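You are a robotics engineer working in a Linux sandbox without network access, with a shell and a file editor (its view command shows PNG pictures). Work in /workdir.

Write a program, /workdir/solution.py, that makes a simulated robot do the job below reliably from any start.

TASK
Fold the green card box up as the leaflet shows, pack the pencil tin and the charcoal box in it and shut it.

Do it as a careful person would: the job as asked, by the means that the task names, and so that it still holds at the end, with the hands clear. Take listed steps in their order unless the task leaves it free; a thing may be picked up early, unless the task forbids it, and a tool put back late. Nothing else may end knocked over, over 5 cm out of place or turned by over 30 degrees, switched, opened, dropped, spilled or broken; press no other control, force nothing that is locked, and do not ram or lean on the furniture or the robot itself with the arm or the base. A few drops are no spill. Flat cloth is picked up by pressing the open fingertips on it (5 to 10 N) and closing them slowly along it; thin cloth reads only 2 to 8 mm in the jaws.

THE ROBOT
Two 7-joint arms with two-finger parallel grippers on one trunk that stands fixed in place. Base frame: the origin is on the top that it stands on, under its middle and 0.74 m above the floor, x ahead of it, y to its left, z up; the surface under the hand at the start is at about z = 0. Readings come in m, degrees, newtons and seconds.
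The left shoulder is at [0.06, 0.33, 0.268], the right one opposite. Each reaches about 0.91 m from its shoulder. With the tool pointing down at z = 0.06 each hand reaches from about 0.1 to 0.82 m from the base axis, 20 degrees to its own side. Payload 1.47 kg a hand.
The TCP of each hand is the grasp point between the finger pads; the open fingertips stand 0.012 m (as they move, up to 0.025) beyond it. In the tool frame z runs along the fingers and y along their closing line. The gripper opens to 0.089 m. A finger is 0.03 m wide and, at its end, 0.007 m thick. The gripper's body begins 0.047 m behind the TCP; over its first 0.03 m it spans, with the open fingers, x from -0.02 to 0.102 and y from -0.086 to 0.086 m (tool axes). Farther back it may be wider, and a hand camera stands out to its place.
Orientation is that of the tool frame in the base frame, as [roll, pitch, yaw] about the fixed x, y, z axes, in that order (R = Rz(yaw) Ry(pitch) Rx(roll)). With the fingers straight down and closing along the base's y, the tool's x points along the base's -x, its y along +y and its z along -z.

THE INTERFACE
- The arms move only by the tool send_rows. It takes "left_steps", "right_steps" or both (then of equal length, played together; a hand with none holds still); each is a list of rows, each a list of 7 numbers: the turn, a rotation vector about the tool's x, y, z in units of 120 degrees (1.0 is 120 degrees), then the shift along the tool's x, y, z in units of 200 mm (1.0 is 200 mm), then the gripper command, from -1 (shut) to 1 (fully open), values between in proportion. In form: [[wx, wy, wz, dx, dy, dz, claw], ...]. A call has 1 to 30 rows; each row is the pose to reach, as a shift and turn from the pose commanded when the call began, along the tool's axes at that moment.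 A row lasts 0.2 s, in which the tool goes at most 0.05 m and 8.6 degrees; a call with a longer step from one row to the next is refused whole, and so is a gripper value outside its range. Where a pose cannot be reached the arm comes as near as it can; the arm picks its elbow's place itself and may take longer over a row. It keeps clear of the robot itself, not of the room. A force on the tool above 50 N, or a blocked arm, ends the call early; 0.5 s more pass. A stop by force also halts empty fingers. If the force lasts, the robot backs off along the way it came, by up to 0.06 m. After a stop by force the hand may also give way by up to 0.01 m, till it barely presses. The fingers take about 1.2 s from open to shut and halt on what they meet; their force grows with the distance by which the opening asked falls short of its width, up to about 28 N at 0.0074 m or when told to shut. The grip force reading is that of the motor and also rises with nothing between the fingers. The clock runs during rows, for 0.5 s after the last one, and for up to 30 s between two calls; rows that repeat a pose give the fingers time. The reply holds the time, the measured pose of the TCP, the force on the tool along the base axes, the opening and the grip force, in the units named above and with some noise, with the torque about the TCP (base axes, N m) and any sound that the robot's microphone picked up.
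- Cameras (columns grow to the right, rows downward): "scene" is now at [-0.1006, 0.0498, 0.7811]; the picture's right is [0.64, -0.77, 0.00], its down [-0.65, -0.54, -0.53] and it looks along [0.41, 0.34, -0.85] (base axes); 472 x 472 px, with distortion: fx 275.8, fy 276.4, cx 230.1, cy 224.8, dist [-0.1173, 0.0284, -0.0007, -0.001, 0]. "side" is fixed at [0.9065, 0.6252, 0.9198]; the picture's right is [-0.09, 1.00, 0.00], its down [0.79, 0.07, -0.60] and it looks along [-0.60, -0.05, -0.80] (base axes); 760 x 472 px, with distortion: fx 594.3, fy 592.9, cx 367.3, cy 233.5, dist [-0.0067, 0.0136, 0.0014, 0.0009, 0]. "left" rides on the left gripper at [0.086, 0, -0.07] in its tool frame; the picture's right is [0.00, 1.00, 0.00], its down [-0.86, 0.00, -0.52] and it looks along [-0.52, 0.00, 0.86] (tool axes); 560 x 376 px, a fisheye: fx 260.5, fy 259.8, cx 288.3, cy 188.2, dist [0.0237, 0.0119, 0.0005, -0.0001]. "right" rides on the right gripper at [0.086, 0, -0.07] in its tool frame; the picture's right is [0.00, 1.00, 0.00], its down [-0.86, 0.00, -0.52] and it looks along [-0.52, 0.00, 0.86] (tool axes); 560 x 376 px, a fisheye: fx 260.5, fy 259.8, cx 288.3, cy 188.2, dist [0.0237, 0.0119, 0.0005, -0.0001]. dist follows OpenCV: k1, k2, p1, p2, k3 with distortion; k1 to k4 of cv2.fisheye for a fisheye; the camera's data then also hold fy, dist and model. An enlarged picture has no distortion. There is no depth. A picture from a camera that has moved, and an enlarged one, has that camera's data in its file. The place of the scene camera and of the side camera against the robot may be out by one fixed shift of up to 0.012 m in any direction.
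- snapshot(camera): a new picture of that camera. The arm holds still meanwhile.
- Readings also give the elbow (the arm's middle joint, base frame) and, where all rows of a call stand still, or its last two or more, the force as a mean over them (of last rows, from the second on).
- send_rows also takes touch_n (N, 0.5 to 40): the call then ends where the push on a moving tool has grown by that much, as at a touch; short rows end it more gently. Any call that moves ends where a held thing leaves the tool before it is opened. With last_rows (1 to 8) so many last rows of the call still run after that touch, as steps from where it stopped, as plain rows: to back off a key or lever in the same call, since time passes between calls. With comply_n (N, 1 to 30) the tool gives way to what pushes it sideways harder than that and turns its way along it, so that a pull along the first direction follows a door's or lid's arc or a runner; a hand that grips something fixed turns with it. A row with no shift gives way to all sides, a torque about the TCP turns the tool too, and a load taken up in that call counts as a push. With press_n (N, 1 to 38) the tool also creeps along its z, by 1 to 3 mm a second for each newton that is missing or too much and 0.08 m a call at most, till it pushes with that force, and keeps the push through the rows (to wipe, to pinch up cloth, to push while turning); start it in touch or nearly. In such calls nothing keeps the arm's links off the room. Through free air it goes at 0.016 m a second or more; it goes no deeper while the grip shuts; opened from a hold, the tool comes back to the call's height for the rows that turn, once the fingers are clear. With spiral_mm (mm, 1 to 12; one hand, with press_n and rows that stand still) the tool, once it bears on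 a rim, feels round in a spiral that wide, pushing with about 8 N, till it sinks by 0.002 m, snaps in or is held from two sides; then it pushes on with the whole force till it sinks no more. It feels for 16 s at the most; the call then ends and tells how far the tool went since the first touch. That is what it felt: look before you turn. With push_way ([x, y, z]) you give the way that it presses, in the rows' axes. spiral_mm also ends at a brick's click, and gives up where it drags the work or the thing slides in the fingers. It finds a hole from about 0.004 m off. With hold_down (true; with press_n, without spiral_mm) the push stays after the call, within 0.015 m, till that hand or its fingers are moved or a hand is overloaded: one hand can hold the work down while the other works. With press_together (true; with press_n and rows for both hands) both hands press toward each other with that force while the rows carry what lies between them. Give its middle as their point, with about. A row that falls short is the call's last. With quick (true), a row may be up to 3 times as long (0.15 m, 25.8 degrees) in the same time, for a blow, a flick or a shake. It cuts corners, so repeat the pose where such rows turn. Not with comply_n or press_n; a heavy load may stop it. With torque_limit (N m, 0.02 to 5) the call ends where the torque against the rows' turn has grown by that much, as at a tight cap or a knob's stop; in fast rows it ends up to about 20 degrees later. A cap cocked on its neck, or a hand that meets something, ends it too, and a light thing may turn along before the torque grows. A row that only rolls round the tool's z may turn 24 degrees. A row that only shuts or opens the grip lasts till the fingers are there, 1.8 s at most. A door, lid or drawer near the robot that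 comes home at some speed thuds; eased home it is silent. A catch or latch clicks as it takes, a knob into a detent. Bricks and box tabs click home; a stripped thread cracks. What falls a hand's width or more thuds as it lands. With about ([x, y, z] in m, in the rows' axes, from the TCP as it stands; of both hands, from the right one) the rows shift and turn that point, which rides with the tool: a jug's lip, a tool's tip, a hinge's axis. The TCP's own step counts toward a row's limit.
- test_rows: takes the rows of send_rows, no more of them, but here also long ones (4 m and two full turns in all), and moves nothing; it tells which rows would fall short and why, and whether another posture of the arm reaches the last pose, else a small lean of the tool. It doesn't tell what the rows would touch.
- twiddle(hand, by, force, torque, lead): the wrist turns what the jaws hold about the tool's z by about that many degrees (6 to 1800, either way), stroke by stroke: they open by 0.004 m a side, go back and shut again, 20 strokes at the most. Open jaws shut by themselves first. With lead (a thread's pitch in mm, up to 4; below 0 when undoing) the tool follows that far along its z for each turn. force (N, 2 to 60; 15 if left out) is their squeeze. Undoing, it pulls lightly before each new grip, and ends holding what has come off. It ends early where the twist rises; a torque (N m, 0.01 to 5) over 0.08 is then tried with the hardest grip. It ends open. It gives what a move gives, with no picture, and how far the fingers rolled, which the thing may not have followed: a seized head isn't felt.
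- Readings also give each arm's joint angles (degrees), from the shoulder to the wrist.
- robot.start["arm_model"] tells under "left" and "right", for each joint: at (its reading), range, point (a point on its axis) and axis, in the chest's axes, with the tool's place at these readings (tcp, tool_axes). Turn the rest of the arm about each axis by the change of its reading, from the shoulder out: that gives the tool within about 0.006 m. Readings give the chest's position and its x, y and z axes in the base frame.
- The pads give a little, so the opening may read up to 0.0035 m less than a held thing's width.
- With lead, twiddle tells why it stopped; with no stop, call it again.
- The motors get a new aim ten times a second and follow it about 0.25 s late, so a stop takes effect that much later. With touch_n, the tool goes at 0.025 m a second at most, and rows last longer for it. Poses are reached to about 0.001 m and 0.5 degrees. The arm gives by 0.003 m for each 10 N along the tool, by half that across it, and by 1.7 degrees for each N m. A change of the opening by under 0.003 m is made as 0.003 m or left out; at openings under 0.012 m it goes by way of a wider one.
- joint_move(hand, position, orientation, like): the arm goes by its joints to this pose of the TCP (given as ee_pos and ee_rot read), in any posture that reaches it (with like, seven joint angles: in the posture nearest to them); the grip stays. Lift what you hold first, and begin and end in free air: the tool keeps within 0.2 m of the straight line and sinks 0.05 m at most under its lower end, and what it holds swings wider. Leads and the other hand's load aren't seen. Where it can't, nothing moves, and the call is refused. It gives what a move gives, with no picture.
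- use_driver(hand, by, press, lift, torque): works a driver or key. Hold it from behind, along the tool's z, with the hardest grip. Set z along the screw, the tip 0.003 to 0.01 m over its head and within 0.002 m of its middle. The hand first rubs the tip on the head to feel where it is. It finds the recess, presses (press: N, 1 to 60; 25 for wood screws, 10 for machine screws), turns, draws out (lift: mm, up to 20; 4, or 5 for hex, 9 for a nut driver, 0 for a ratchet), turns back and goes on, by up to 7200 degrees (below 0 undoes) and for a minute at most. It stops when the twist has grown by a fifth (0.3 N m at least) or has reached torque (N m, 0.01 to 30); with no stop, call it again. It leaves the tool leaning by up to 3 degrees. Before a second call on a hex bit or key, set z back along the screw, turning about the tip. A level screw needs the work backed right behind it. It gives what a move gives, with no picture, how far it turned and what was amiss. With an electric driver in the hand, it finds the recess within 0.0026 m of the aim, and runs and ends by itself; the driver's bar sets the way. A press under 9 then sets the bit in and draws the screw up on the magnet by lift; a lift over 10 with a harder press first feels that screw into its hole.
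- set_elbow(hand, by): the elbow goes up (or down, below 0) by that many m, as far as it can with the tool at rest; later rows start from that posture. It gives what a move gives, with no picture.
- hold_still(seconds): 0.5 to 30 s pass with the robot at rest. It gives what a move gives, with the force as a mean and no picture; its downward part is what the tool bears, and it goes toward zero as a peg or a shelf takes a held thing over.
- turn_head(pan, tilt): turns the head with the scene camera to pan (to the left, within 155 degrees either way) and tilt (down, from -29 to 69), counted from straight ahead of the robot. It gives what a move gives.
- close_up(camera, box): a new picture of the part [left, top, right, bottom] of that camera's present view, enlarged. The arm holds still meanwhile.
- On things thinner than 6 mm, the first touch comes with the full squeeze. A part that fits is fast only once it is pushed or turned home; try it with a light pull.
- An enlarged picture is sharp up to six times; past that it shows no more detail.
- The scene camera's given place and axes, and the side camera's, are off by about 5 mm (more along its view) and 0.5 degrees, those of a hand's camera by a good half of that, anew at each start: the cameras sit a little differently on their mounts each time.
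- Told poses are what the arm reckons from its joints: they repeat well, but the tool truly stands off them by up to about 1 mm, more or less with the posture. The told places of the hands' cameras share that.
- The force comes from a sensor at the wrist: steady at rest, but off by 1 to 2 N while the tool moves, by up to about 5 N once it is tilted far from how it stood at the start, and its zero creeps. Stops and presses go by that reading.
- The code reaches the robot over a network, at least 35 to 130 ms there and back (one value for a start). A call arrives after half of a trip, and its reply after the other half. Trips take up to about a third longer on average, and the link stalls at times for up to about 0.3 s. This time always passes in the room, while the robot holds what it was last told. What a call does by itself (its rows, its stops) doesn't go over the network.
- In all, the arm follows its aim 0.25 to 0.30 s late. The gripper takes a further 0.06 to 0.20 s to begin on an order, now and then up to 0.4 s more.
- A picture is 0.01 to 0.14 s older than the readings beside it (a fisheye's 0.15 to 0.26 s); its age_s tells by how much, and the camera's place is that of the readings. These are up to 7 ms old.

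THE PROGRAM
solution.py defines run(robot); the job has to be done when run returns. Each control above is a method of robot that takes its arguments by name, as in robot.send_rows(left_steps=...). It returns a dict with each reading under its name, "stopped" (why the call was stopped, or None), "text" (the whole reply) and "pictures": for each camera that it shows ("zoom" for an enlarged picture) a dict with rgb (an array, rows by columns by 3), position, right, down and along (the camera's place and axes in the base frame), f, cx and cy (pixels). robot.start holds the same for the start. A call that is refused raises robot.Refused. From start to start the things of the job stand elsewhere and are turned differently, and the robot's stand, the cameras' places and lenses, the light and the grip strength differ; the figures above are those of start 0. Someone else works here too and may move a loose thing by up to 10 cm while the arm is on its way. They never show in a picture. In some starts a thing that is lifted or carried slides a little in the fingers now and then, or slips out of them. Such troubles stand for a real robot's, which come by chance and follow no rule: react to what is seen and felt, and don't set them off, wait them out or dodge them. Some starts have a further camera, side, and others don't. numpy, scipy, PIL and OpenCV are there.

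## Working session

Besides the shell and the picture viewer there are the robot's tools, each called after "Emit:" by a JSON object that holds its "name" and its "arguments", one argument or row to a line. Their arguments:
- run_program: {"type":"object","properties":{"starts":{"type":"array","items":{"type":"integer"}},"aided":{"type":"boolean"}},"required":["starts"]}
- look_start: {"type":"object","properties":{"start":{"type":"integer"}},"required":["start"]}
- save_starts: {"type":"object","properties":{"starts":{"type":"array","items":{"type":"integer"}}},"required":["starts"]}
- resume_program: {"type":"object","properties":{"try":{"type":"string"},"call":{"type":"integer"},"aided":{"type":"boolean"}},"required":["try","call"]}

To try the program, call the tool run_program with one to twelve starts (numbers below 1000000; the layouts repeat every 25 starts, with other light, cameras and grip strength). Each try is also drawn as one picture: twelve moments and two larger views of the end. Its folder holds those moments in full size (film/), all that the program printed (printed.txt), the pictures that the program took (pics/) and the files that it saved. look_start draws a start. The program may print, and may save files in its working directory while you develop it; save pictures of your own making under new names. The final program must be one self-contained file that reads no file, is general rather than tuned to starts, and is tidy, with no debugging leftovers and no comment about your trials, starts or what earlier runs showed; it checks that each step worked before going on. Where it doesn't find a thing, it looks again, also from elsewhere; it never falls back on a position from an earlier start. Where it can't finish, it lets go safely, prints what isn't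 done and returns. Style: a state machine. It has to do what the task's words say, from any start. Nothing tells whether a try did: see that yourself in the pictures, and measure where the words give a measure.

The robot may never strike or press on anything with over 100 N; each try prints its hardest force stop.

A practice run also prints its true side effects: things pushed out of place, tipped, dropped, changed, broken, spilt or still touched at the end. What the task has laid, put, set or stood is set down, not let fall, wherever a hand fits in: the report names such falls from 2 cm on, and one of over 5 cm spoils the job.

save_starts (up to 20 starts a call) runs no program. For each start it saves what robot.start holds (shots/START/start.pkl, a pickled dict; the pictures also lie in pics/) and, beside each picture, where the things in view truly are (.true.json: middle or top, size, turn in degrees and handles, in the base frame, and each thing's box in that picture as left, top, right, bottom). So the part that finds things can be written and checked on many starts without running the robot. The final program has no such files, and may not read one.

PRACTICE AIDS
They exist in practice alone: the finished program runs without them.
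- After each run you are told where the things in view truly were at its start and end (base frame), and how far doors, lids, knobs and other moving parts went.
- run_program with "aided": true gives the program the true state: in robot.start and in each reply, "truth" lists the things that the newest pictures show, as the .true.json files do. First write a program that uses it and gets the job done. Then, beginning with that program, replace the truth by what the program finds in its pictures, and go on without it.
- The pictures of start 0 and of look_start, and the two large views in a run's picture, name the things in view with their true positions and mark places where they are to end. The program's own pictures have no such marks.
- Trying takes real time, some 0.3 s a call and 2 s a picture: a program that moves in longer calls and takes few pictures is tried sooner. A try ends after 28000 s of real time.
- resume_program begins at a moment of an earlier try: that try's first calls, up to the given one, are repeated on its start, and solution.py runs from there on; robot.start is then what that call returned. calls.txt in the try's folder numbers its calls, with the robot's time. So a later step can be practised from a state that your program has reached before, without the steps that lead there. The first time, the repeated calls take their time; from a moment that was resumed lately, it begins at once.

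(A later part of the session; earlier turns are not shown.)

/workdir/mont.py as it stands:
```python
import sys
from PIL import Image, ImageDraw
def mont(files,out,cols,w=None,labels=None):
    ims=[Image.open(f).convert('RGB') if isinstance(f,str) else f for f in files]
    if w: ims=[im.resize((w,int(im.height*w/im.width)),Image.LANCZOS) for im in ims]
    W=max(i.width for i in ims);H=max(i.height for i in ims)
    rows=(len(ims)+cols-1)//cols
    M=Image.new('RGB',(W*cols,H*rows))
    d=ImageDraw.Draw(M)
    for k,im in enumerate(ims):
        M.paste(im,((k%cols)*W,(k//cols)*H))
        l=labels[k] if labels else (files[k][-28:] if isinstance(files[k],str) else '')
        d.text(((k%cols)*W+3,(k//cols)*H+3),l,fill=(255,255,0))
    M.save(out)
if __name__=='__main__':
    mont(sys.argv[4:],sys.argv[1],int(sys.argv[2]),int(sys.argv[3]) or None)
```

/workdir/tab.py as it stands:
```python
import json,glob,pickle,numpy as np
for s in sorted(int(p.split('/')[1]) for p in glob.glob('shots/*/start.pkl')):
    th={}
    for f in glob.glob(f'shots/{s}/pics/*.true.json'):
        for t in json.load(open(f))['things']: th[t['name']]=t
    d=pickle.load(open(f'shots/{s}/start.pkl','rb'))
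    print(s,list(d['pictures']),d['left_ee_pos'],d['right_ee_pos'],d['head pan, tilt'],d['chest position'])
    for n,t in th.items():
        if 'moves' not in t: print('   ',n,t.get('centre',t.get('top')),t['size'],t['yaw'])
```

View /tmp/a.png

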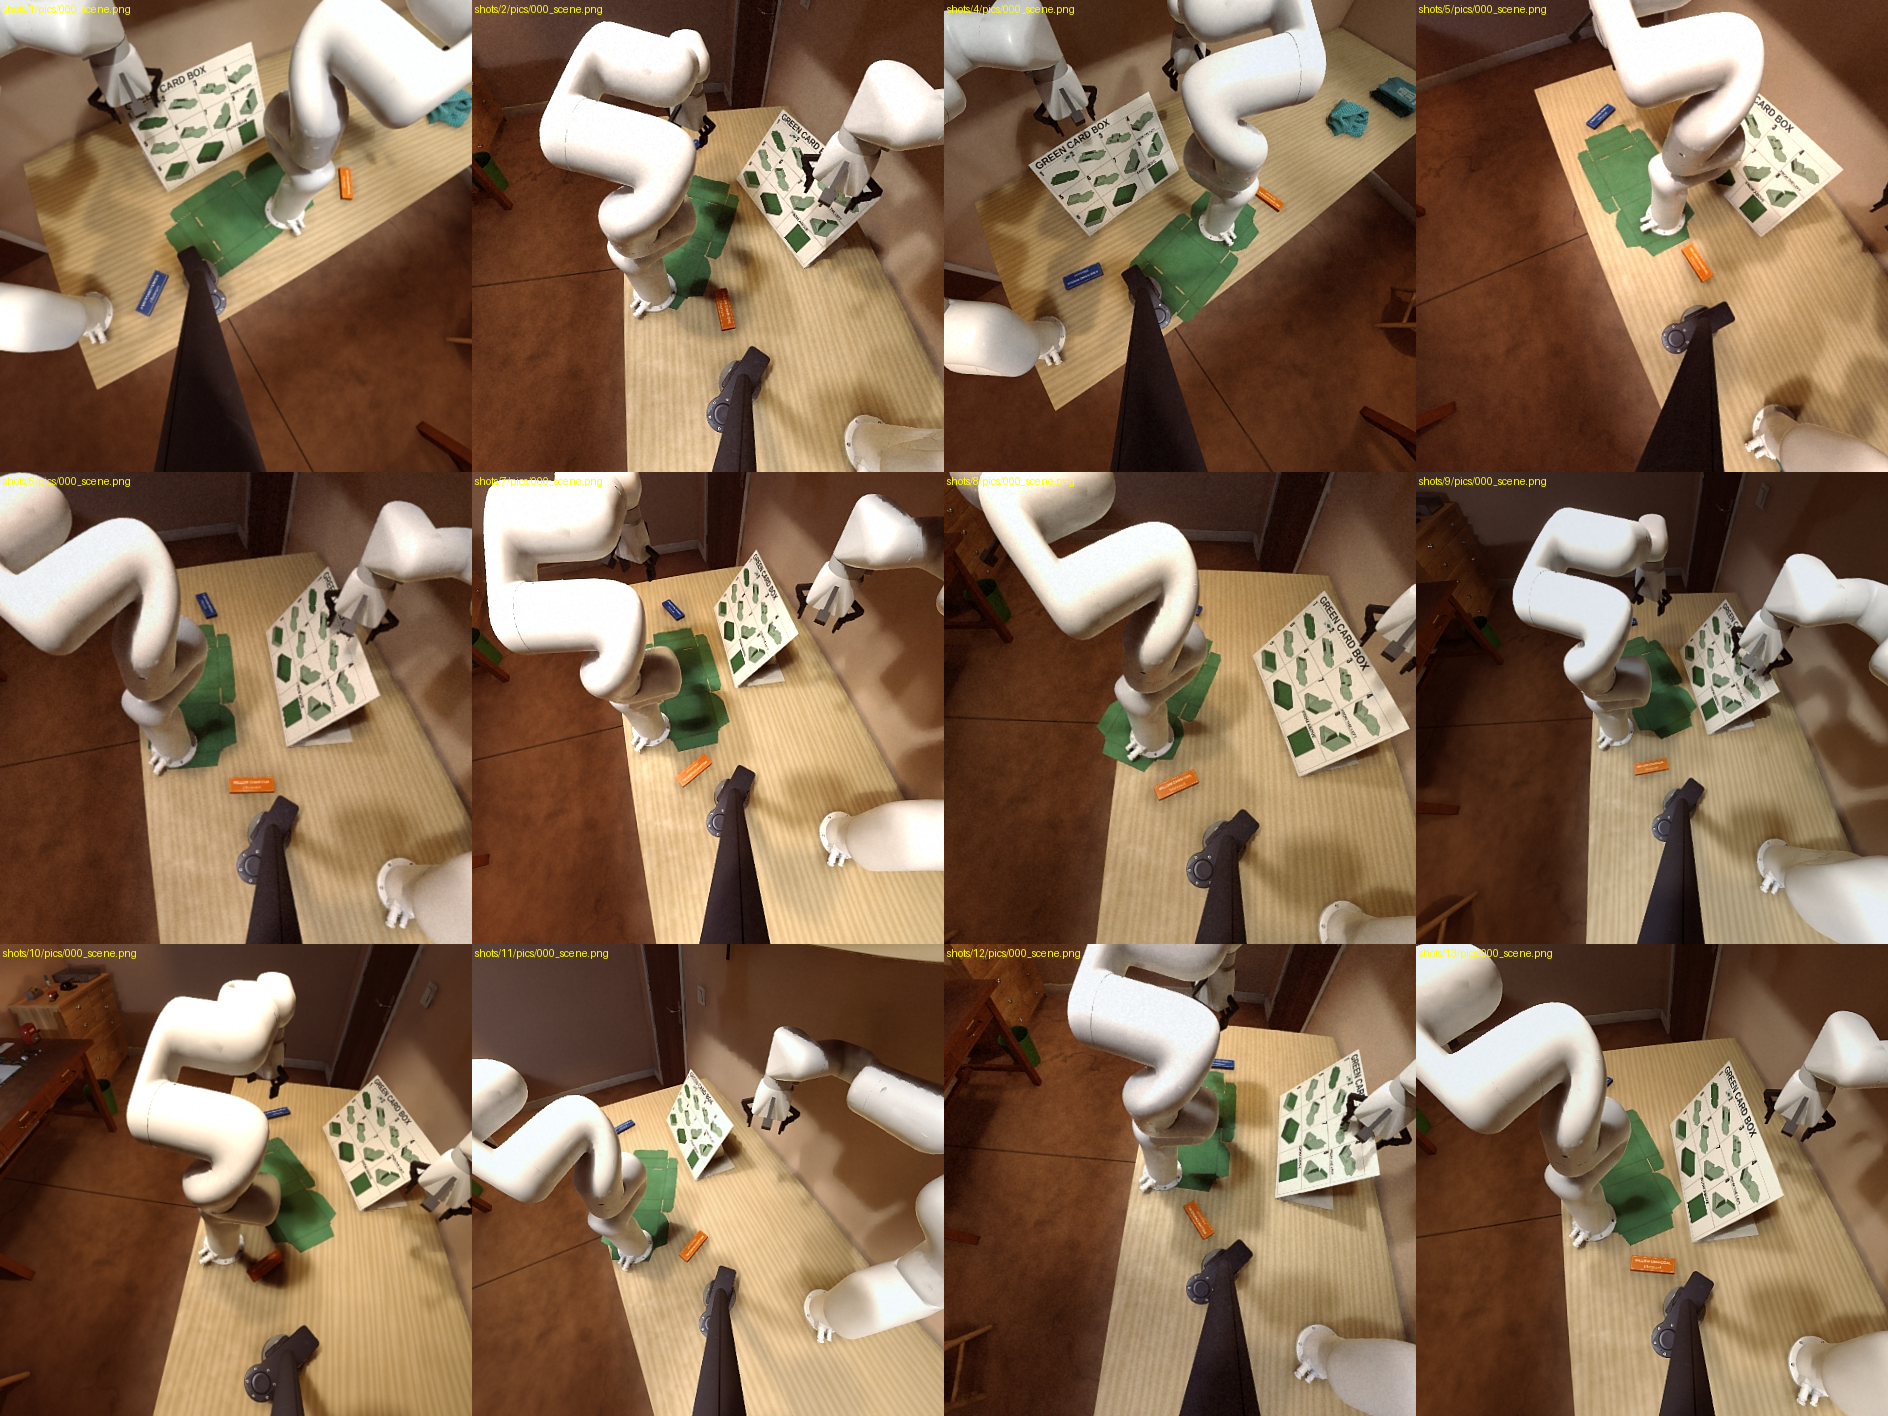

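View /tmp/b.png

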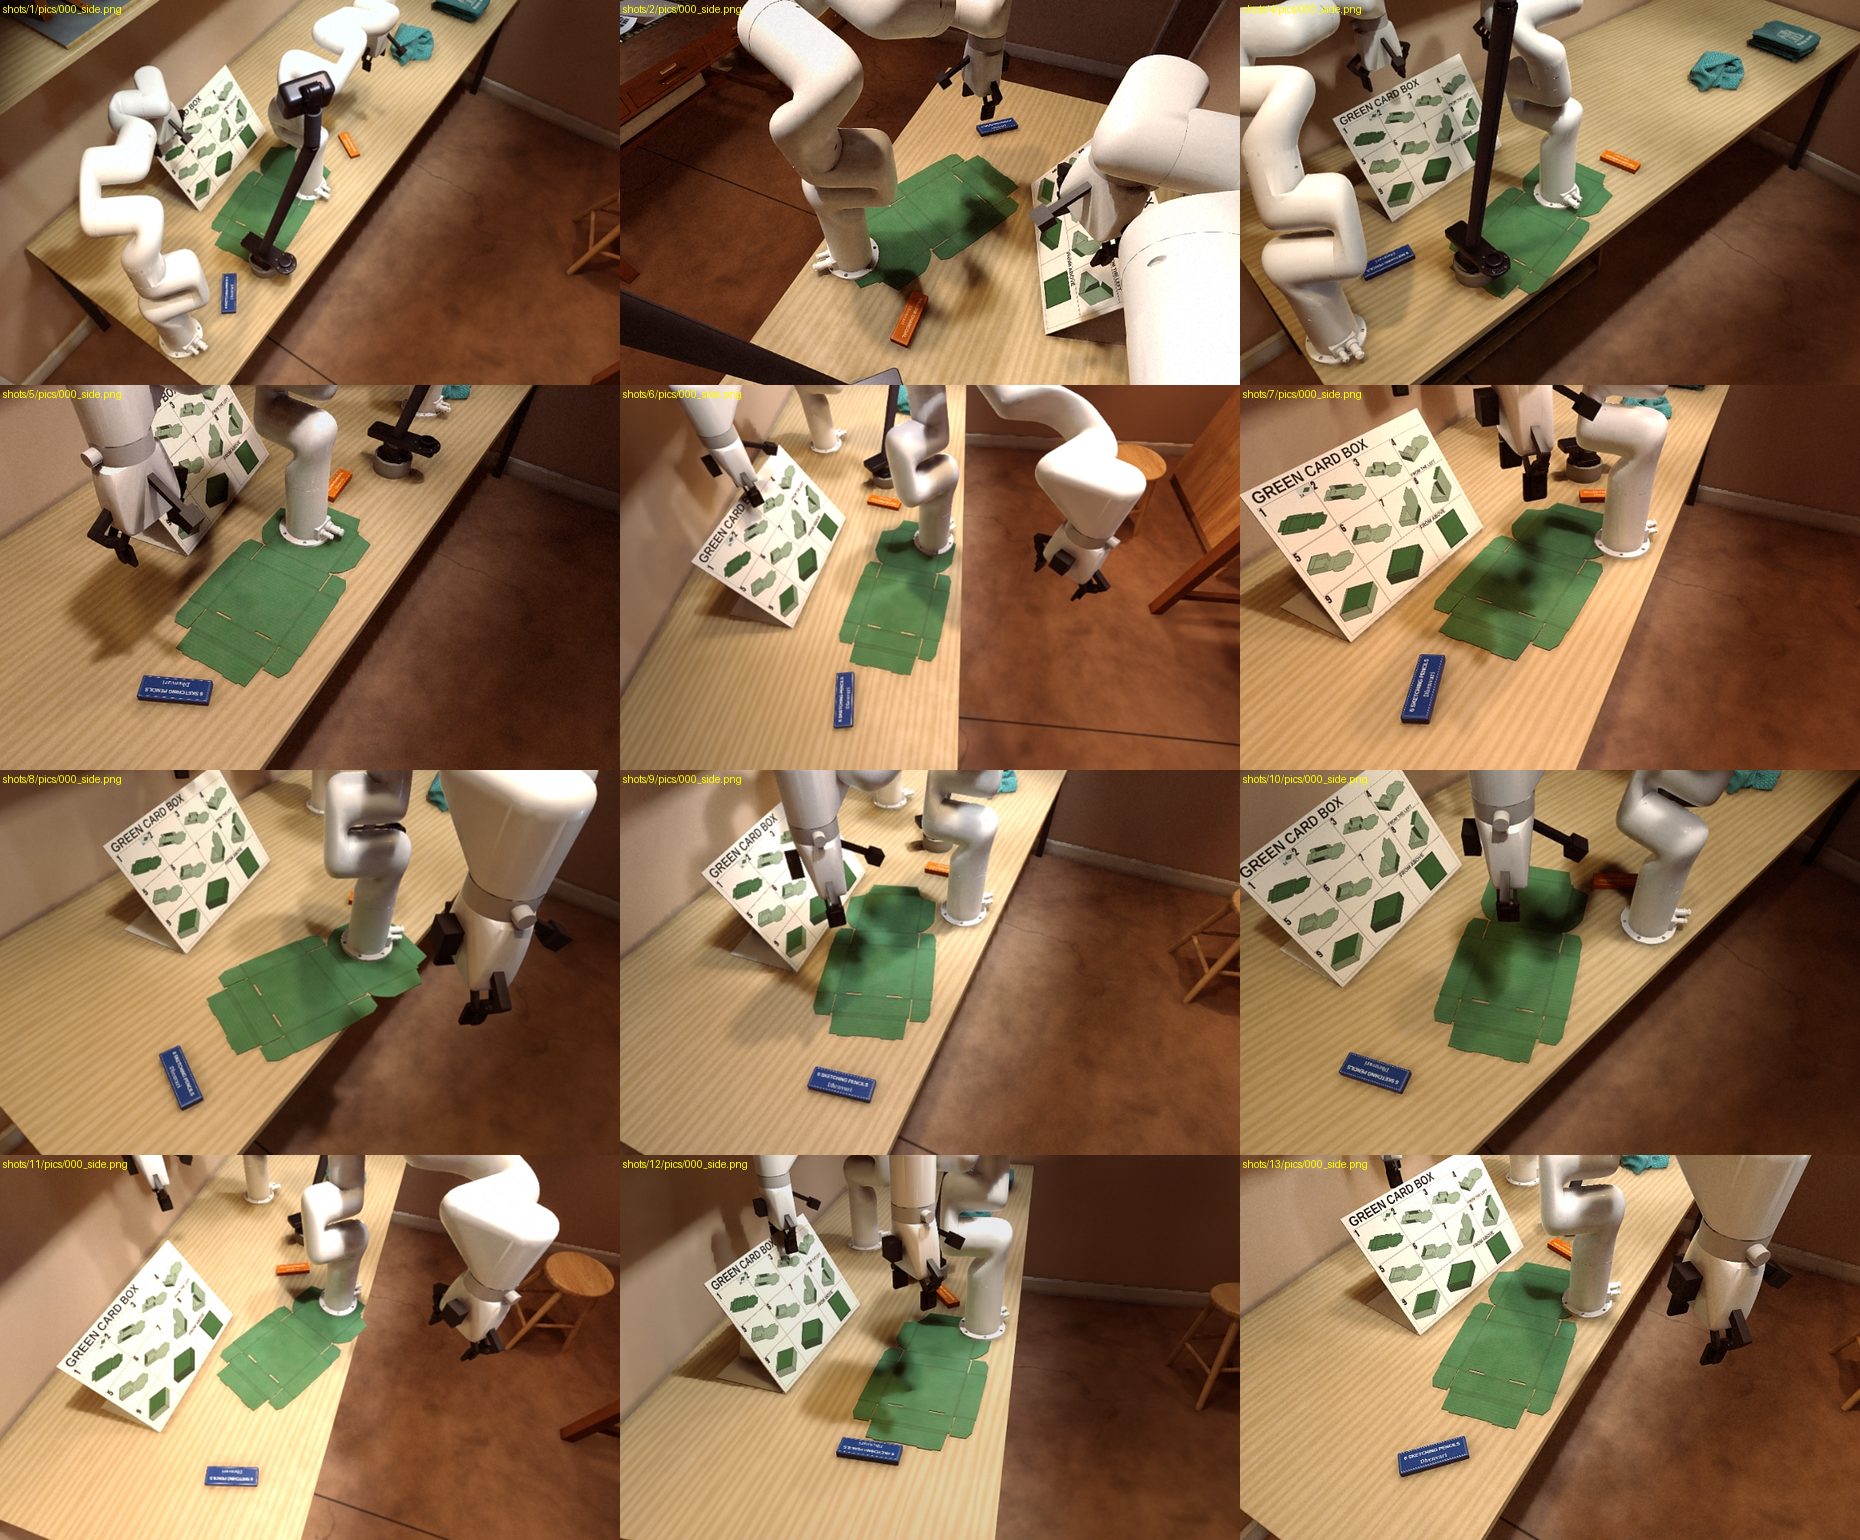

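```bash
cd /workdir; cat > solution.py <<'E'
import json
def run(robot):
    print(json.dumps(robot.start.get('truth'),default=str))
    for box in ([0,20,310,320],[0,60,160,220],[100,20,260,180],[20,160,180,320],[140,100,300,260]):
        r=robot.close_up(camera='side',box=box)
    r=robot.close_up(camera='side',box=[230,130,500,350])
    r=robot.close_up(camera='side',box=[420,160,520,230])
    print(r['text'])
    print(dir(robot))
E
```

```text
(no output)
```

Emit:
{"name": "run_program", "arguments": {
  "starts": [7],
  "aided": true
}}

```text
start 7: the program ran to its end; ended at 1 s after 7 calls; force stops 0; side effects: none; picture: runs/003_start7/film.png
truly, at the start (base frame, m): green card box middle [0.32, 0.384, 0.002], turned 133.0 degrees; pencil tin middle [0.557, 0.573, 0.009], turned -114.0 degrees; green card box inside top [0.319, 0.383, 0.003], turned 133.0 degrees; charcoal box middle [0.012, 0.135, 0.009], turned 160.0 degrees; green card box leaflet middle [0.562, 0.217, 0.133], turned -140.0 degrees; green card box right front ear middle [0.322, 0.539, 0.002], turned to -0.0 degrees (shut 90.0, open 0.0); green card box wall top middle [0.418, 0.476, 0.002], turned to -0.0 degrees (shut 90.0, open 0.0); green card box front wall middle [0.397, 0.457, 0.002], turned to -0.0 degrees (shut 90.0, open 0.0); green card box inner wall middle [0.438, 0.495, 0.002], turned to 0.0 degrees (shut 90.0, open 0.0); green card box right side middle [0.244, 0.465, 0.002], turned to 0.0 degrees (shut 90.0, open 0.0); green card box left front ear middle [0.474, 0.377, 0.002], turned to -0.0 degrees (shut 90.0, open 0.0); green card box left side middle [0.396, 0.303, 0.002], turned to 0.0 degrees (shut 90.0, open 0.0); green card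 box left back ear middle [0.319, 0.231, 0.002], turned to 0.0 degrees (shut 90.0, open 0.0); green card box right back ear middle [0.167, 0.393, 0.002], turned to 0.0 degrees (shut 90.0, open 0.0); green card box back wall middle [0.242, 0.311, 0.002], turned to -0.0 degrees (shut 90.0, open 0.0); green card box left lid wing middle [0.236, 0.167, 0.002], turned to 0.0 degrees (shut 90.0, open 0.0)
truly, at the end (base frame, m): green card box middle [0.32, 0.384, 0.002], turned 133.0 degrees; pencil tin middle [0.557, 0.573, 0.009], turned -114.0 degrees; green card box inside top [0.319, 0.383, 0.003], turned 133.0 degrees; charcoal box middle [0.012, 0.135, 0.009], turned 160.0 degrees; green card box leaflet middle [0.562, 0.217, 0.133], turned -140.0 degrees; green card box right front ear middle [0.322, 0.539, 0.002], turned to -0.0 degrees (shut 90.0, open 0.0); green card box wall top middle [0.418, 0.476, 0.002], turned to -0.0 degrees (shut 90.0, open 0.0); green card box front wall middle [0.397, 0.457, 0.002], turned to -0.0 degrees (shut 90.0, open 0.0); green card box inner wall middle [0.438, 0.495, 0.002], turned to 0.0 degrees (shut 90.0, open 0.0); green card box right side middle [0.244, 0.465, 0.002], turned to 0.0 degrees (shut 90.0, open 0.0); green card box left front ear middle [0.474, 0.377, 0.002], turned to -0.0 degrees (shut 90.0, open 0.0); green card box left side middle [0.396, 0.303, 0.002], turned to 0.0 degrees (shut 90.0, open 0.0); green card box left back ear middle [0.319, 0.231, 0.002], turned to 0.0 degrees (shut 90.0, open 0.0); green card box right back ear middle [0.167, 0.393, 0.002], turned to 0.0 degrees (shut 90.0, open 0.0); green card box back wall middle [0.242, 0.311, 0.002], turned to -0.0 degrees (shut 90.0, open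 0.0); green card box left lid wing middle [0.236, 0.167, 0.002], turned to 0.0 degrees (shut 90.0, open 0.0)
truly, parts that move: green card box right front ear turns from 90 (shut) to 0 (open) degrees: -0 at the start, -0 to -0 on the way, -0 at the end; green card box wall top turns from 90 (shut) to 0 (open) degrees: -0 at the start, -0 to -0 on the way, -0 at the end; green card box front wall turns from 90 (shut) to 0 (open) degrees: -0 at the start, -0 to -0 on the way, -0 at the end; green card box inner wall turns from 90 (shut) to 0 (open) degrees: 0 at the start, 0 to 0 on the way, 0 at the end; green card box right side turns from 90 (shut) to 0 (open) degrees: 0 at the start, 0 to 0 on the way, 0 at the end; green card box left front ear turns from 90 (shut) to 0 (open) degrees: -0 at the start, -0 to -0 on the way, -0 at the end; green card box left side turns from 90 (shut) to 0 (open) degrees: 0 at the start, 0 to 0 on the way, 0 at the end; green card box left back ear turns from 90 (shut) to 0 (open) degrees: 0 at the start, 0 to 0 on the way, 0 at the end
es": "turns", "axis": [0.68, -0.73, 0.0], "pivot": [0.415, 0.474, 0.002], "now": -0.0, "shut_open": [90.0, 0.0]}, {"name": "green card box front wall", "centre": [0.397, 0.457, 0.002], "moves": "turns", "axis": [0.68, -0.73, 0.0], "pivot": [0.379, 0.44, 0.002], "now": -0.0, "shut_open": [90.0, 0.0]}, {"name": "green card box inner wall", "centre": [0.438, 0.495, 0.002], "handles": [[0.449, 0.506, 0.002]], "moves": "turns", "axis": [0.68, -0.73, 0.0], "pivot": [0.42, 0.478, 0.002], "now": 0.0, "shut_open": [90.0, 0.0]}, {"name": "green card box right side", "centre": [0.244, 0.465, 0.002], "moves": "turns", "axis": [0.73, 0.68, 0.0], "pivot": [0.261, 0.447, 0.002], "now": 0.0, "shut_open": [90.0, 0.0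]}, {"name": "green card box left front ear", "centre": [0.474, 0.377, 0.002], "handles": [[0.484, 0.4, 0.002]], "moves": "turns", "axis": [0.68, -0.73, 0.0], "pivot": [0.453, 0.356, 0.002], "now": -0.0, "shut_open": [90.0, 0.0]}, {"name": "green card box left side", "centre": [0.396, 0.303, 0.002], "moves": "turns", "axis": [-0.73, -0.68, 0.0], "pivot": [0.379, 0.321, 0.002], "now": 0.0, "shut_open": [90.0, 0.0]}, {"name": "green card box left back ear", "centre": [0.319, 0.231, 0.002], "handles": [[0.297, 0.224, 0.002]], "moves": "turns", "axis": [-0.68, 0.73, 0.0], "pivot": [0.339, 0.249, 0.002], "now": 0.0, "shut_open": [90.0, 0.0]}, {"name": "green card box right back ear", "centre": [0.167, 0.393, 0.002], "handles": [[0.154, 0.375, 0.002]], "moves": "turns", "axis": [-0.68, 0.73, 0.0], "pivot": [0.186, 0.412, 0.002], "now": 0.0, "shut_open": [90.0, 0.0]}, {"name": "green card box back wall", "centre": [0.242, 0.311, 0.002], "moves": "turns", "axis": [-0.68, 0.73, 0.0], "pivot": [0.26, 0.328, 0.002], "now": -0.0, "shut_open": [90.0, 0.0]}, {"name": "green card box left lid wing", "centre": [0.236, 0.167, 0.002], "handles": [[0.237, 0.149, 0.002]], "moves": "turns", "axis": [-0.73, -0.68, 0.0], "pivot": [0.225, 0.182, 0.002], "now": 0.0, "shut_open": [90.0, 0.0]}]
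6.72 times; it has an f, cx and cy of its own
['Refused', '__class__', '__delattr__', '__dict__', '__dir__', '__doc__', '__eq__', '__firstlineno__', '__format__', '__ge__', '__getattr__', '__getattribute__', '__getstate__', '__gt__', '__hash__', '__init__', '__init_subclass__', '__le__', '__lt__', '__module__', '__ne__', '__new__', '__reduce__', '__reduce_ex__', '__repr__', '__setattr__', '__sizeof__', '__static_attributes__', '__str__', '__subclasshook__', '__weakref__', '_answer', '_n', 'start']
```

```bash
cd /workdir; ls -R runs | head -60; cat runs/003_start7/calls.txt
```

```text
runs:
003_start7

runs/003_start7:
calls.txt
film
film.png
pics
printed.txt
solution.py

runs/003_start7/film:
00_0s.png
01_0s.png
02_0s.png
03_0s.png
04_0s.png
05_0s.png
06_1s.png
07_1s.png
08_1s.png
09_1s.png
10_1s.png
11_1s.png

runs/003_start7/pics:
000_left.json
000_left.png
000_right.json
000_right.png
000_scene.json
000_scene.png
000_side.json
000_side.png
001_zoom.json
001_zoom.png
002_zoom.json
002_zoom.png
003_zoom.json
003_zoom.png
004_zoom.json
004_zoom.png
005_zoom.json
005_zoom.png
006_zoom.json
006_zoom.png
007_zoom.json
007_zoom.png
1 0.1 s close_up
2 0.1 s close_up
3 0.2 s close_up
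4 0.3 s close_up
5 0.3 s close_up
6 0.4 s close_up
7 0.5 s close_up
```

```bash
cd /workdir; P=runs/003_start7/pics; python3 mont.py /tmp/a.png 2 900 $P/002_zoom.png $P/003_zoom.png $P/004_zoom.png $P/005_zoom.png; python3 mont.py /tmp/b.png 2 900 $P/006_zoom.png $P/007_zoom.png; python3 -c "
from PIL import Image
print(Image.open('$P/001_zoom.png').size)"
```

```text
(760, 473)
```

View /tmp/a.png

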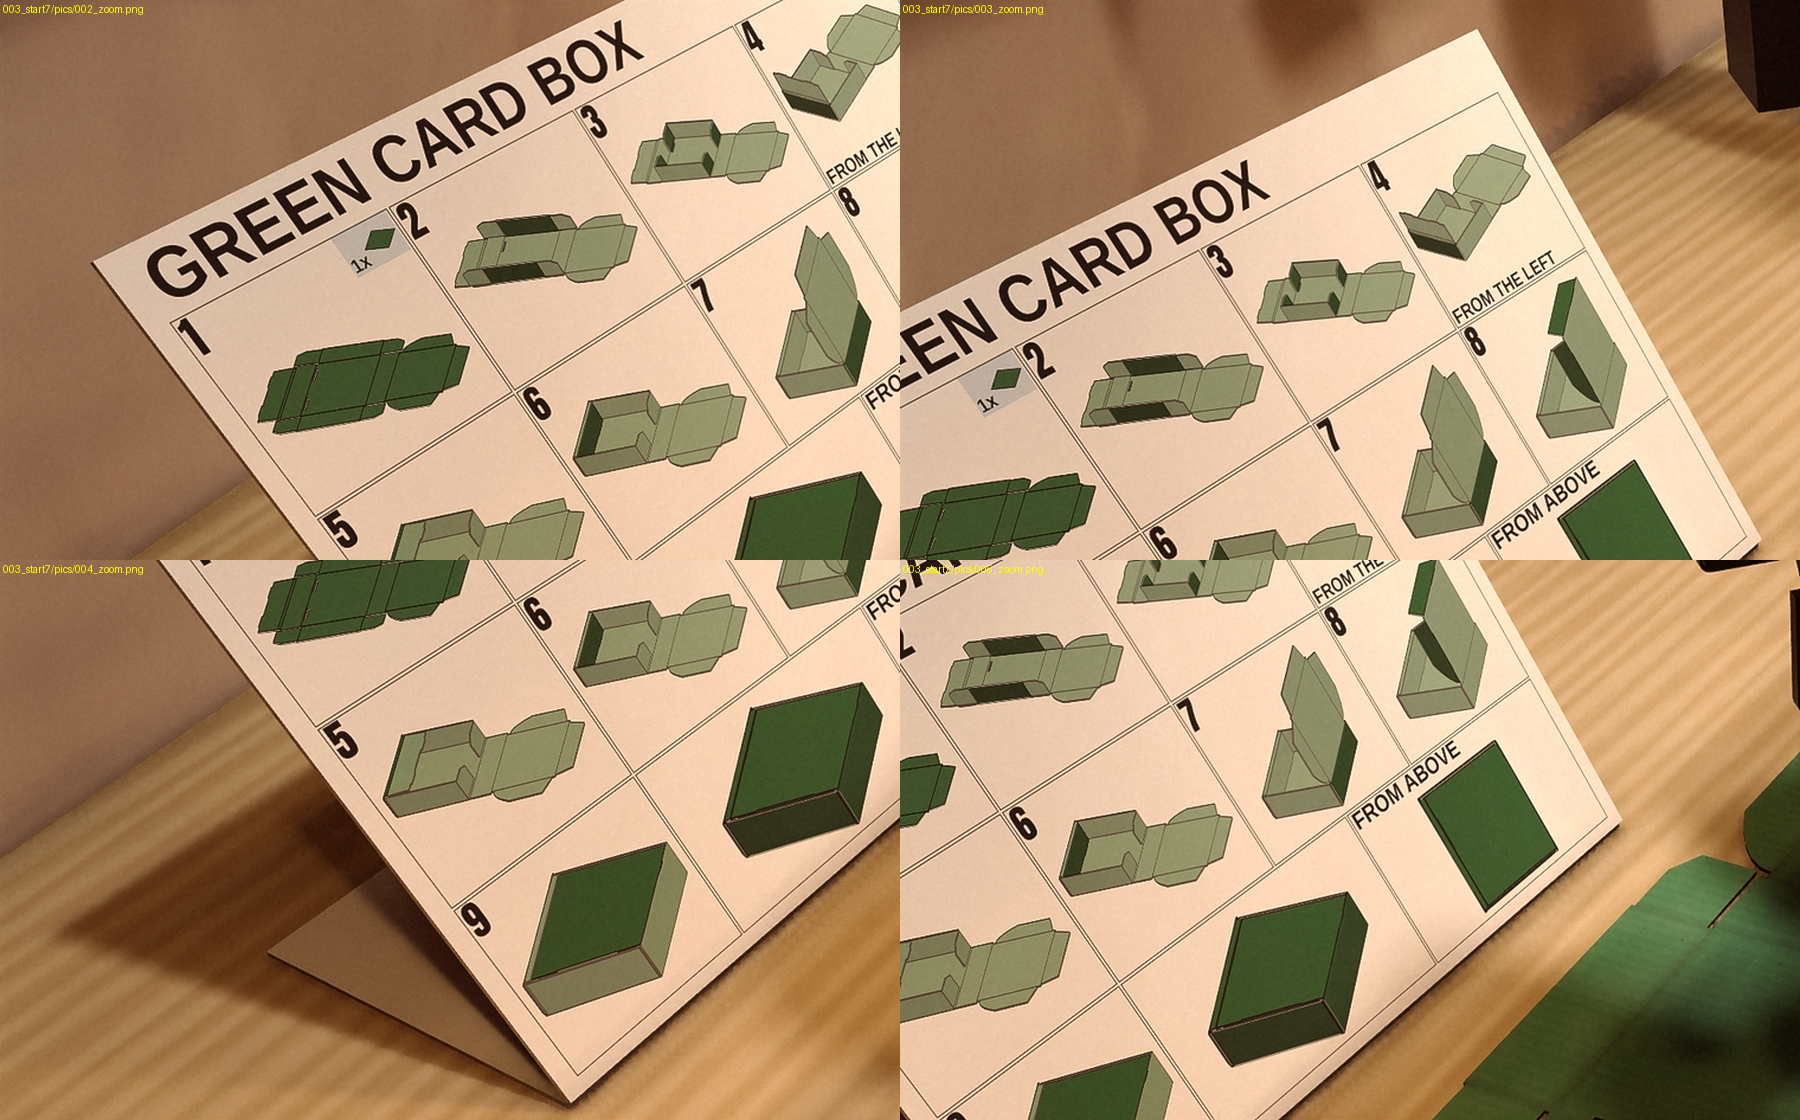

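View /tmp/b.png

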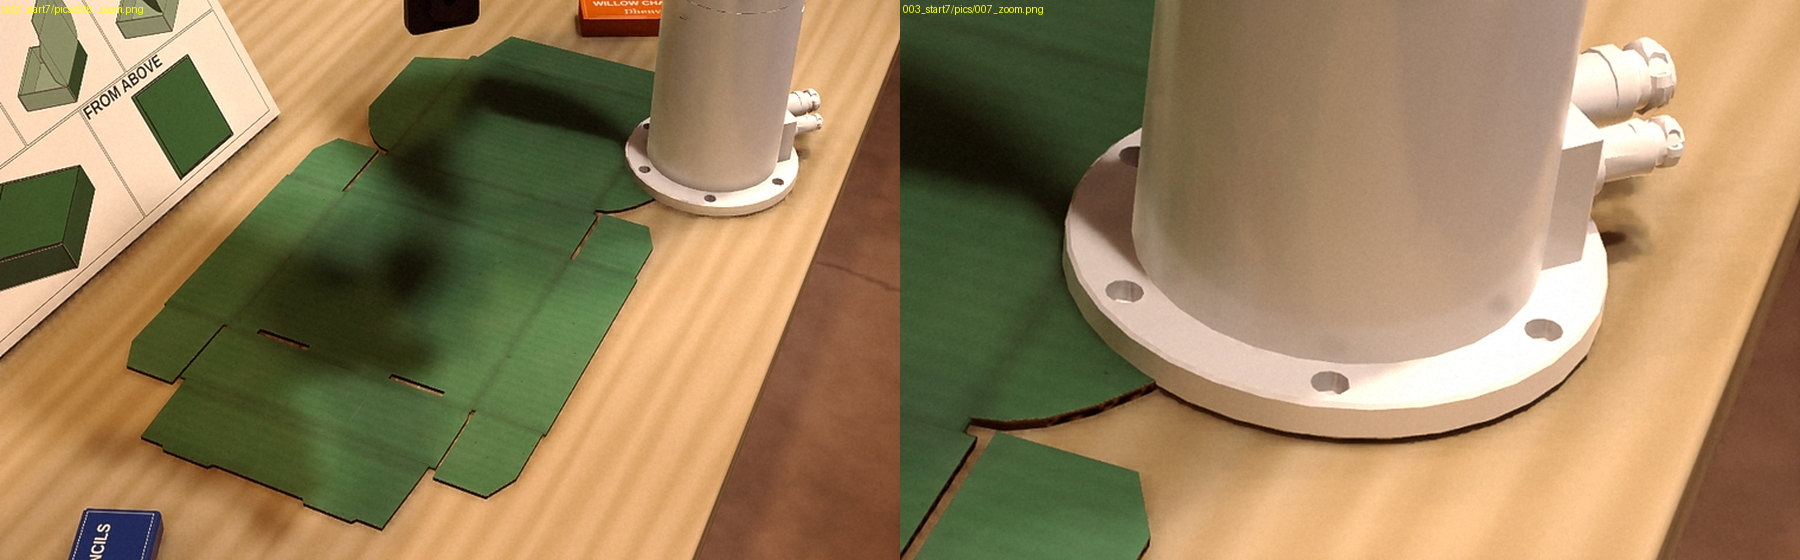

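```bash
cd /workdir; pip list 2>/dev/null | head -30; which gcc g++ clang; cat > geo.py <<'E'
import json,glob,pickle,numpy as np
def truth(s):
    th={}
    for f in glob.glob(f'shots/{s}/pics/*.true.json'):
        for t in json.load(open(f))['things']: th[t['name'].replace('green card box ','')]=t
    return th
def boxpose(th):
    a=np.radians(th['green card box']['yaw'])
    # refine yaw from pivots
    ps=[('right side','left side',0),('right front ear','left front ear',0),('right back ear','left back ear',0),('back wall','inner wall',np.pi/2)]
    v=0
    for p,q,o in ps:
        if p in th and q in th:
            for k in ('pivot','centre'):
                d=np.array(th[p][k][:2])-th[q][k][:2]
                v=v+complex(*d)*np.exp(-1j*o)
    if v!=0: a=np.angle(v)
    return np.array(th['green card box']['centre'][:2]),a
if __name__=='__main__':
    acc={}
    for s in sorted(int(p.split('/')[1]) for p in glob.glob('shots/*/start.pkl')):
        th=truth(s); c,a=boxpose(th)
        R=np.array([[np.cos(a),np.sin(a)],[-np.sin(a),np.cos(a)]])
        for n,t in th.items():
            if 'moves' in t or n=='inside':
                for k in ('centre','pivot','top'):
                    if k in t: acc.setdefault((n,k),[]).append(R@(np.array(t[k][:2])-c))
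                if 'handles' in t: acc.setdefault((n,'handle'),[]).append(R@(np.array(t['handles'][0][:2])-c))
                if 'axis' in t: acc.setdefault((n,'axis'),[]).append(R@(np.array(t['axis'][:2]))/1000)
    for k in sorted(acc): print(k,len(acc[k]),np.round(np.mean(acc[k],0)*1000,1),np.round(np.std(acc[k],0)*1000,1))
E
python3 geo.py
```

```text
('back wall', 'axis') 16 [1. 0.] [0. 0.]
('back wall', 'centre') 16 [  0.  106.3] [0.4 0.5]
('back wall', 'pivot') 16 [-0.2 81.6] [0.5 0.4]
('front wall', 'axis') 14 [-1. -0.] [0. 0.]
('front wall', 'centre') 14 [-1.000e-01 -1.063e+02] [0.4 0.5]
('front wall', 'pivot') 14 [  0.  -81.4] [0.4 0.3]
('inner wall', 'axis') 14 [-1. -0.] [0. 0.]
('inner wall', 'centre') 14 [-1.000e-01 -1.615e+02] [0.5 0.4]
('inner wall', 'handle') 14 [-1.000e-01 -1.777e+02] [0.6 0.5]
('inner wall', 'pivot') 14 [-1.000e-01 -1.373e+02] [0.5 0.3]
('inside', 'top') 24 [-0.1  1.7] [0.4 0.4]
('left back ear', 'axis') 19 [1. 0.] [0. 0.]
('left back ear', 'centre') 19 [-111.1  105.8] [0.4 0.5]
('left back ear', 'handle') 19 [-101.1  126.6] [0.5 0.4]
('left back ear', 'pivot') 19 [-111.9   78.1] [0.3 0.5]
('left front ear', 'axis') 17 [-1.  0.] [0. 0.]
('left front ear', 'centre') 17 [-111.1 -107.4] [0.4 0.4]
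('left front ear', 'handle') 17 [-101.2 -130.2] [0.4 0.5]
('left front ear', 'pivot') 17 [-111.8  -78.2] [0.3 0.4]
('left lid wing', 'axis') 17 [0. 1.] [0. 0.]
('left lid wing', 'centre') 17 [-101.   210.4] [0.6 0.6]
('left lid wing', 'handle') 17 [-115.1  221.7] [0.6 0.6]
('left lid wing', 'pivot') 17 [-82.2 207.4] [0.5 0.6]
('left side', 'axis') 21 [0. 1.] [0. 0.]
('left side', 'centre') 21 [-111.3    0. ] [0.4 0.5]
('left side', 'pivot') 21 [-86.6   0. ] [0.4 0.4]
('lid', 'axis') 3 [1. 0.] [0. 0.]
('lid', 'centre') 3 [-1.000e-01  2.075e+02] [0.2 0.2]
('lid', 'pivot') 3 [-1.000e-01  1.309e+02] [0.4 0.2]
('lid flap', 'axis') 3 [1. 0.] [0. 0.]
('lid flap', 'centre') 3 [-3.000e-01  3.038e+02] [0.4 0.3]
('lid flap', 'handle') 3 [-1.000e-01  3.172e+02] [0.5 0.2]
('lid flap', 'pivot') 3 [  0.  283.7] [0.6 0.2]
('right back ear', 'axis') 19 [ 1. -0.] [0. 0.]
('right back ear', 'centre') 19 [110.8 105.7] [0.5 0.4]
('right back ear', 'handle') 19 [106.6 126.8] [0.5 0.5]
('right back ear', 'pivot') 19 [111.5  78.2] [0.5 0.3]
('right front ear', 'axis') 20 [-1. -0.] [0. 0.]
('right front ear', 'centre') 20 [ 111.  -107.5] [0.5 0.4]
('right front ear', 'handle') 20 [ 106.7 -130.3] [0.4 0.4]
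('right front ear', 'pivot') 20 [111.7 -78.2] [0.5 0.4]
('right lid wing', 'axis') 7 [-0. -1.] [0. 0.]
('right lid wing', 'centre') 7 [100.6 210.6] [0.8 0.3]
('right lid wing', 'handle') 7 [114.6 221.7] [0.7 0.3]
('right lid wing', 'pivot') 7 [ 81.6 207.2] [0.8 0.4]
('right side', 'axis') 22 [ 0. -1.] [0. 0.]
('right side', 'centre') 22 [1.11e+02 1.00e-01] [0.3 0.4]
('right side', 'pivot') 22 [86.4  0.1] [0.4 0.4]
('wall top', 'axis') 14 [-1. -0.] [0. 0.]
('wall top', 'centre') 14 [  -0.2 -134.1] [0.4 0.4]
('wall top', 'pivot') 14 [  -0.2 -130.7] [0.4 0.5]which: no gcc in (/usr/local/sbin:/usr/local/bin:/usr/sbin:/usr/bin:/sbin:/bin)
which: no g++ in (/usr/local/sbin:/usr/local/bin:/usr/sbin:/usr/bin:/sbin:/bin)
which: no clang in (/usr/local/sbin:/usr/local/bin:/usr/sbin:/usr/bin:/sbin:/bin)
```

```bash
cd /workdir
cat > lib.py <<'E'
import numpy as np, cv2, time
from scipy.spatial.transform import Rotation as Rot, Slerp
np.set_printoptions(precision=4,suppress=True,linewidth=200)
def Rx(d): return Rot.from_euler('x',d,degrees=True).as_matrix()
def Ry(d): return Rot.from_euler('y',d,degrees=True).as_matrix()
def Rz(d): return Rot.from_euler('z',d,degrees=True).as_matrix()
def Rax(ax,d): 
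    ax=np.array(ax,float); return Rot.from_rotvec(ax/np.linalg.norm(ax)*np.radians(d)).as_matrix()
def T(R=None,p=(0,0,0)):
    M=np.eye(4)
    if R is not None: M[:3,:3]=R
    M[:3,3]=p; return M
def about(ax,d,pt):
    return T(p=pt)@T(Rax(ax,d))@T(p=-np.array(pt,float))
def down(cam_dir):
    """fingers down, the tool's x (camera side) toward heading cam_dir (deg)"""
    return Rz(cam_dir)@Rx(180)
def project(pic,P):
    P=np.asarray(P,float); d=P-np.array(pic['position'])
    x=d@np.array(pic['right']);y=d@np.array(pic['down']);z=d@np.array(pic['along'])
    k=pic.get('dist'); fy=pic.get('fy',pic['f'])
    if pic.get('model')=='fisheye':
        r=np.hypot(x,y)+1e-12; th=np.arctan2(r,z); t2=th*th
        s=th*(1+t2*(k[0]+t2*(k[1]+t2*(k[2]+t2*k[3]))))/r
        u,v=x*s,y*s; ok=th<1.25
    else:
        ok=z>0.01; z=np.maximum(z,0.01); u,v=x/z,y/z
        if k is not None:
            r2=u*u+v*v; ok&=r2<2; s=1+r2*(k[0]+r2*(k[1]+r2*k[4]))
            u,v=u*s+2*k[2]*u*v+k[3]*(r2+2*u*u),v*s+k[2]*(r2+2*v*v)+2*k[3]*u*v
    return np.where(ok[...,None],np.stack([pic['f']*u+pic['cx'],fy*v+pic['cy']],-1),-1e4)
def ortho(pic,M,xr,yr,res,z=0.003):
    xs=np.arange(xr[0],xr[1],res); ys=np.arange(yr[1],yr[0],-res)
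    X,Y=np.meshgrid(xs,ys); P=np.stack([X,Y,np.full_like(X,z)],-1)@M[:3,:3].T+M[:3,3]
    uv=project(pic,P).astype(np.float32)
    return cv2.remap(np.ascontiguousarray(pic['rgb']),uv[...,0],uv[...,1],cv2.INTER_LINEAR)
def loadpic(path):
    import json
    from PIL import Image
    p=json.load(open(path.replace('.png','.json'))); p['rgb']=np.array(Image.open(path).convert('RGB')); return p
def save(name,rgb): cv2.imwrite(name,np.ascontiguousarray(rgb[...,::-1]))
def interp(A,B,s):
    rv=Rot.from_matrix(A[:3,:3].T@B[:3,:3]).as_rotvec()
    return T(A[:3,:3]@Rot.from_rotvec(rv*s).as_matrix(),A[:3,3]+(B[:3,3]-A[:3,3])*s)
def gap(A,B):
    return np.linalg.norm(A[:3,3]-B[:3,3]),np.degrees(Rot.from_matrix(A[:3,:3].T@B[:3,:3]).magnitude())
def claw(w): return float(np.clip(w/0.089*2-1,-1,1))
class Bot:
    def __init__(s,robot):
        s.r=robot; s.last=robot.start; s.n=0; s.th={}
        s.cmd={h:s.meas(h) for h in('left','right')}
        s.w={h:s.last[h+'_gripper_width'] for h in('left','right')}
        s.note(s.last)
    def note(s,r):
        for t in r.get('truth') or []: s.th[t['name'].replace('green card box ','')]=t
    def meas(s,h): return T(Rot.from_euler('xyz',s.last[h+'_ee_rot'],degrees=True).as_matrix(),s.last[h+'_ee_pos'])
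    def call(s,name,**k):
        r=getattr(s.r,name)(**k); s.n+=1; s.note(r)
        if 'left_ee_pos' in r: s.last=r
        return r
    def rows(s,h,poses,ws):
        C=s.cmd[h]; out=[]
        for P,w in zip(poses,ws):
            rv=Rot.from_matrix(C[:3,:3].T@P[:3,:3]).as_rotvec(degrees=True)/120
            d=C[:3,:3].T@(P[:3,3]-C[:3,3])/0.2
            out.append([float(v) for v in (*rv,*d)]+[claw(w)])
        return out
    def play(s,tracks,**k):
        """tracks: hand -> list of (pose,width), one per row"""
        n=len(next(iter(tracks.values()))); i=0; r=None
        while i<n:
            j=min(n,i+30)
            while True:
                a={h+'_steps':s.rows(h,[p for p,w in t[i:j]],[w for p,w in t[i:j]]) for h,t in tracks.items()}
                if max(np.abs(np.array(v)[:,:6]).max() for v in a.values())<=1 or j==i+1: break
                j-=1
            r=s.call('send_rows',**a,**k)
            for h,t in tracks.items():
                s.cmd[h]=t[j-1][0]; s.w[h]=t[j-1][1]
                if r['stopped'] or 'press_n' in k or 'comply_n' in k: s.cmd[h]=s.meas(h)
            if r['stopped']: return r
            i=j
        return r
    def track(s,h,way,step=0.04,turn=8):
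        out=[]; A=s.cmd[h]; w0=s.w[h]
        for it in way:
            B,w=it if isinstance(it,tuple) else (it,w0)
            if B is None: B=A
            d,a=gap(A,B); n=max(1,int(np.ceil(max(d/step,a/turn,abs(w-w0)/0.015)-1e-6)))
            out+=[(interp(A,B,(i+1)/n),w0+(w-w0)*(i+1)/n) for i in range(n)]
            A=B; w0=w
        return out
    def go(s,h,*way,step=0.04,turn=8,**k):
        return s.play({h:s.track(h,way,step,turn)},**k)
    def boxpose(s):
        th=s.th; a=np.radians(th['green card box']['yaw'])
        return T(Rz(np.degrees(a)),[*th['green card box']['centre'][:2],0])
    def angles(s):
        ab=lambda n:''.join(w[0] for w in n.split()).upper()
        return ' '.join(f"{ab(n)}={t['now']:.0f}" for n,t in sorted(s.th.items()) if 'now' in t and abs(t['now'])>0.6)
    def rep(s,tag,h='left',B=None):
        r=s.last; M=s.meas(h); b=s.th.get('green card box',{})
        Bi=np.linalg.inv(B) if B is not None else np.eye(4)
        print(f"{s.n} {tag} t={r['time']:.0f} p={np.round((Bi@M)[:3,3]*1000,1)} F={np.round(Bi[:3,:3]@r[h+'_ft_force'],1)} w={r[h+'_gripper_width']*1000:.1f} g={r[h+'_grip_force']} box={b.get('centre')} {b.get('yaw')} tilt={b.get('tilt')} | {s.angles()}",r['stopped'] or '')
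E
cat > solution.py <<'E'
import sys; sys.path.insert(0,'/workdir')
from lib import *
import os
def run(robot):
    print(os.getcwd())
    b=Bot(robot); B=b.boxpose(); h='left'
    t0=time.time()
    r=b.go(h,B@T(down(20),[-0.07,-0.05,0.2])); print(time.time()-t0,r['text'],list(r['pictures']),len(r.get('truth',[])))
    t0=time.time(); b.call('snapshot',camera='left'); print(time.time()-t0)
    for y in (-0.08,0.06,0.2):
        b.go(h,B@T(down(0)@Ry(31),[0.0,y,0.0])@T(p=[-0.0,0,0])@T(p=[0,0,0])@T(np.eye(3),[0,0,0]) if False else B@T(p=[0,y,0.30])@T(down(0)@Ry(31))@T(p=[-0.086,0,0.07]))
        b.call('close_up',camera='left',box=[130,60,450,275]); b.rep('look',h,B)
    b.go(h,B@T(down(-90),[0,-0.05,0.06]))
    for w in (0.089,0.04,0):
        b.go(h,(None,w),None,None)
        p=project(robot.start['pictures']['side'],b.cmd[h][:3,3]+[0,0,0.05])
        b.call('close_up',camera='side',box=[int(p[0]-110),int(p[1]-70),int(p[0]+110),int(p[1]+70)])
    b.go(h,B@T(down(0),[0,-0.05,0.06]))
    b.call('close_up',camera='side',box=[int(p[0]-110),int(p[1]-70),int(p[0]+110),int(p[1]+70)])
    for w in (0.089,0.07,0.05,0.03,0.015,0):
        b.go(h,(B@T(down(0),[0,0,0.04]),w),None)
        t0=time.time()
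        r=b.go(h,B@T(down(0),[0,0,0.005]),step=0.002,touch_n=2); b.rep(f'touch {w} {time.time()-t0:.1f}',h,B)
        b.go(h,B@T(down(0),[0,0,0.04]))
    print(r['text'])
E
```

```text
(no output)
```

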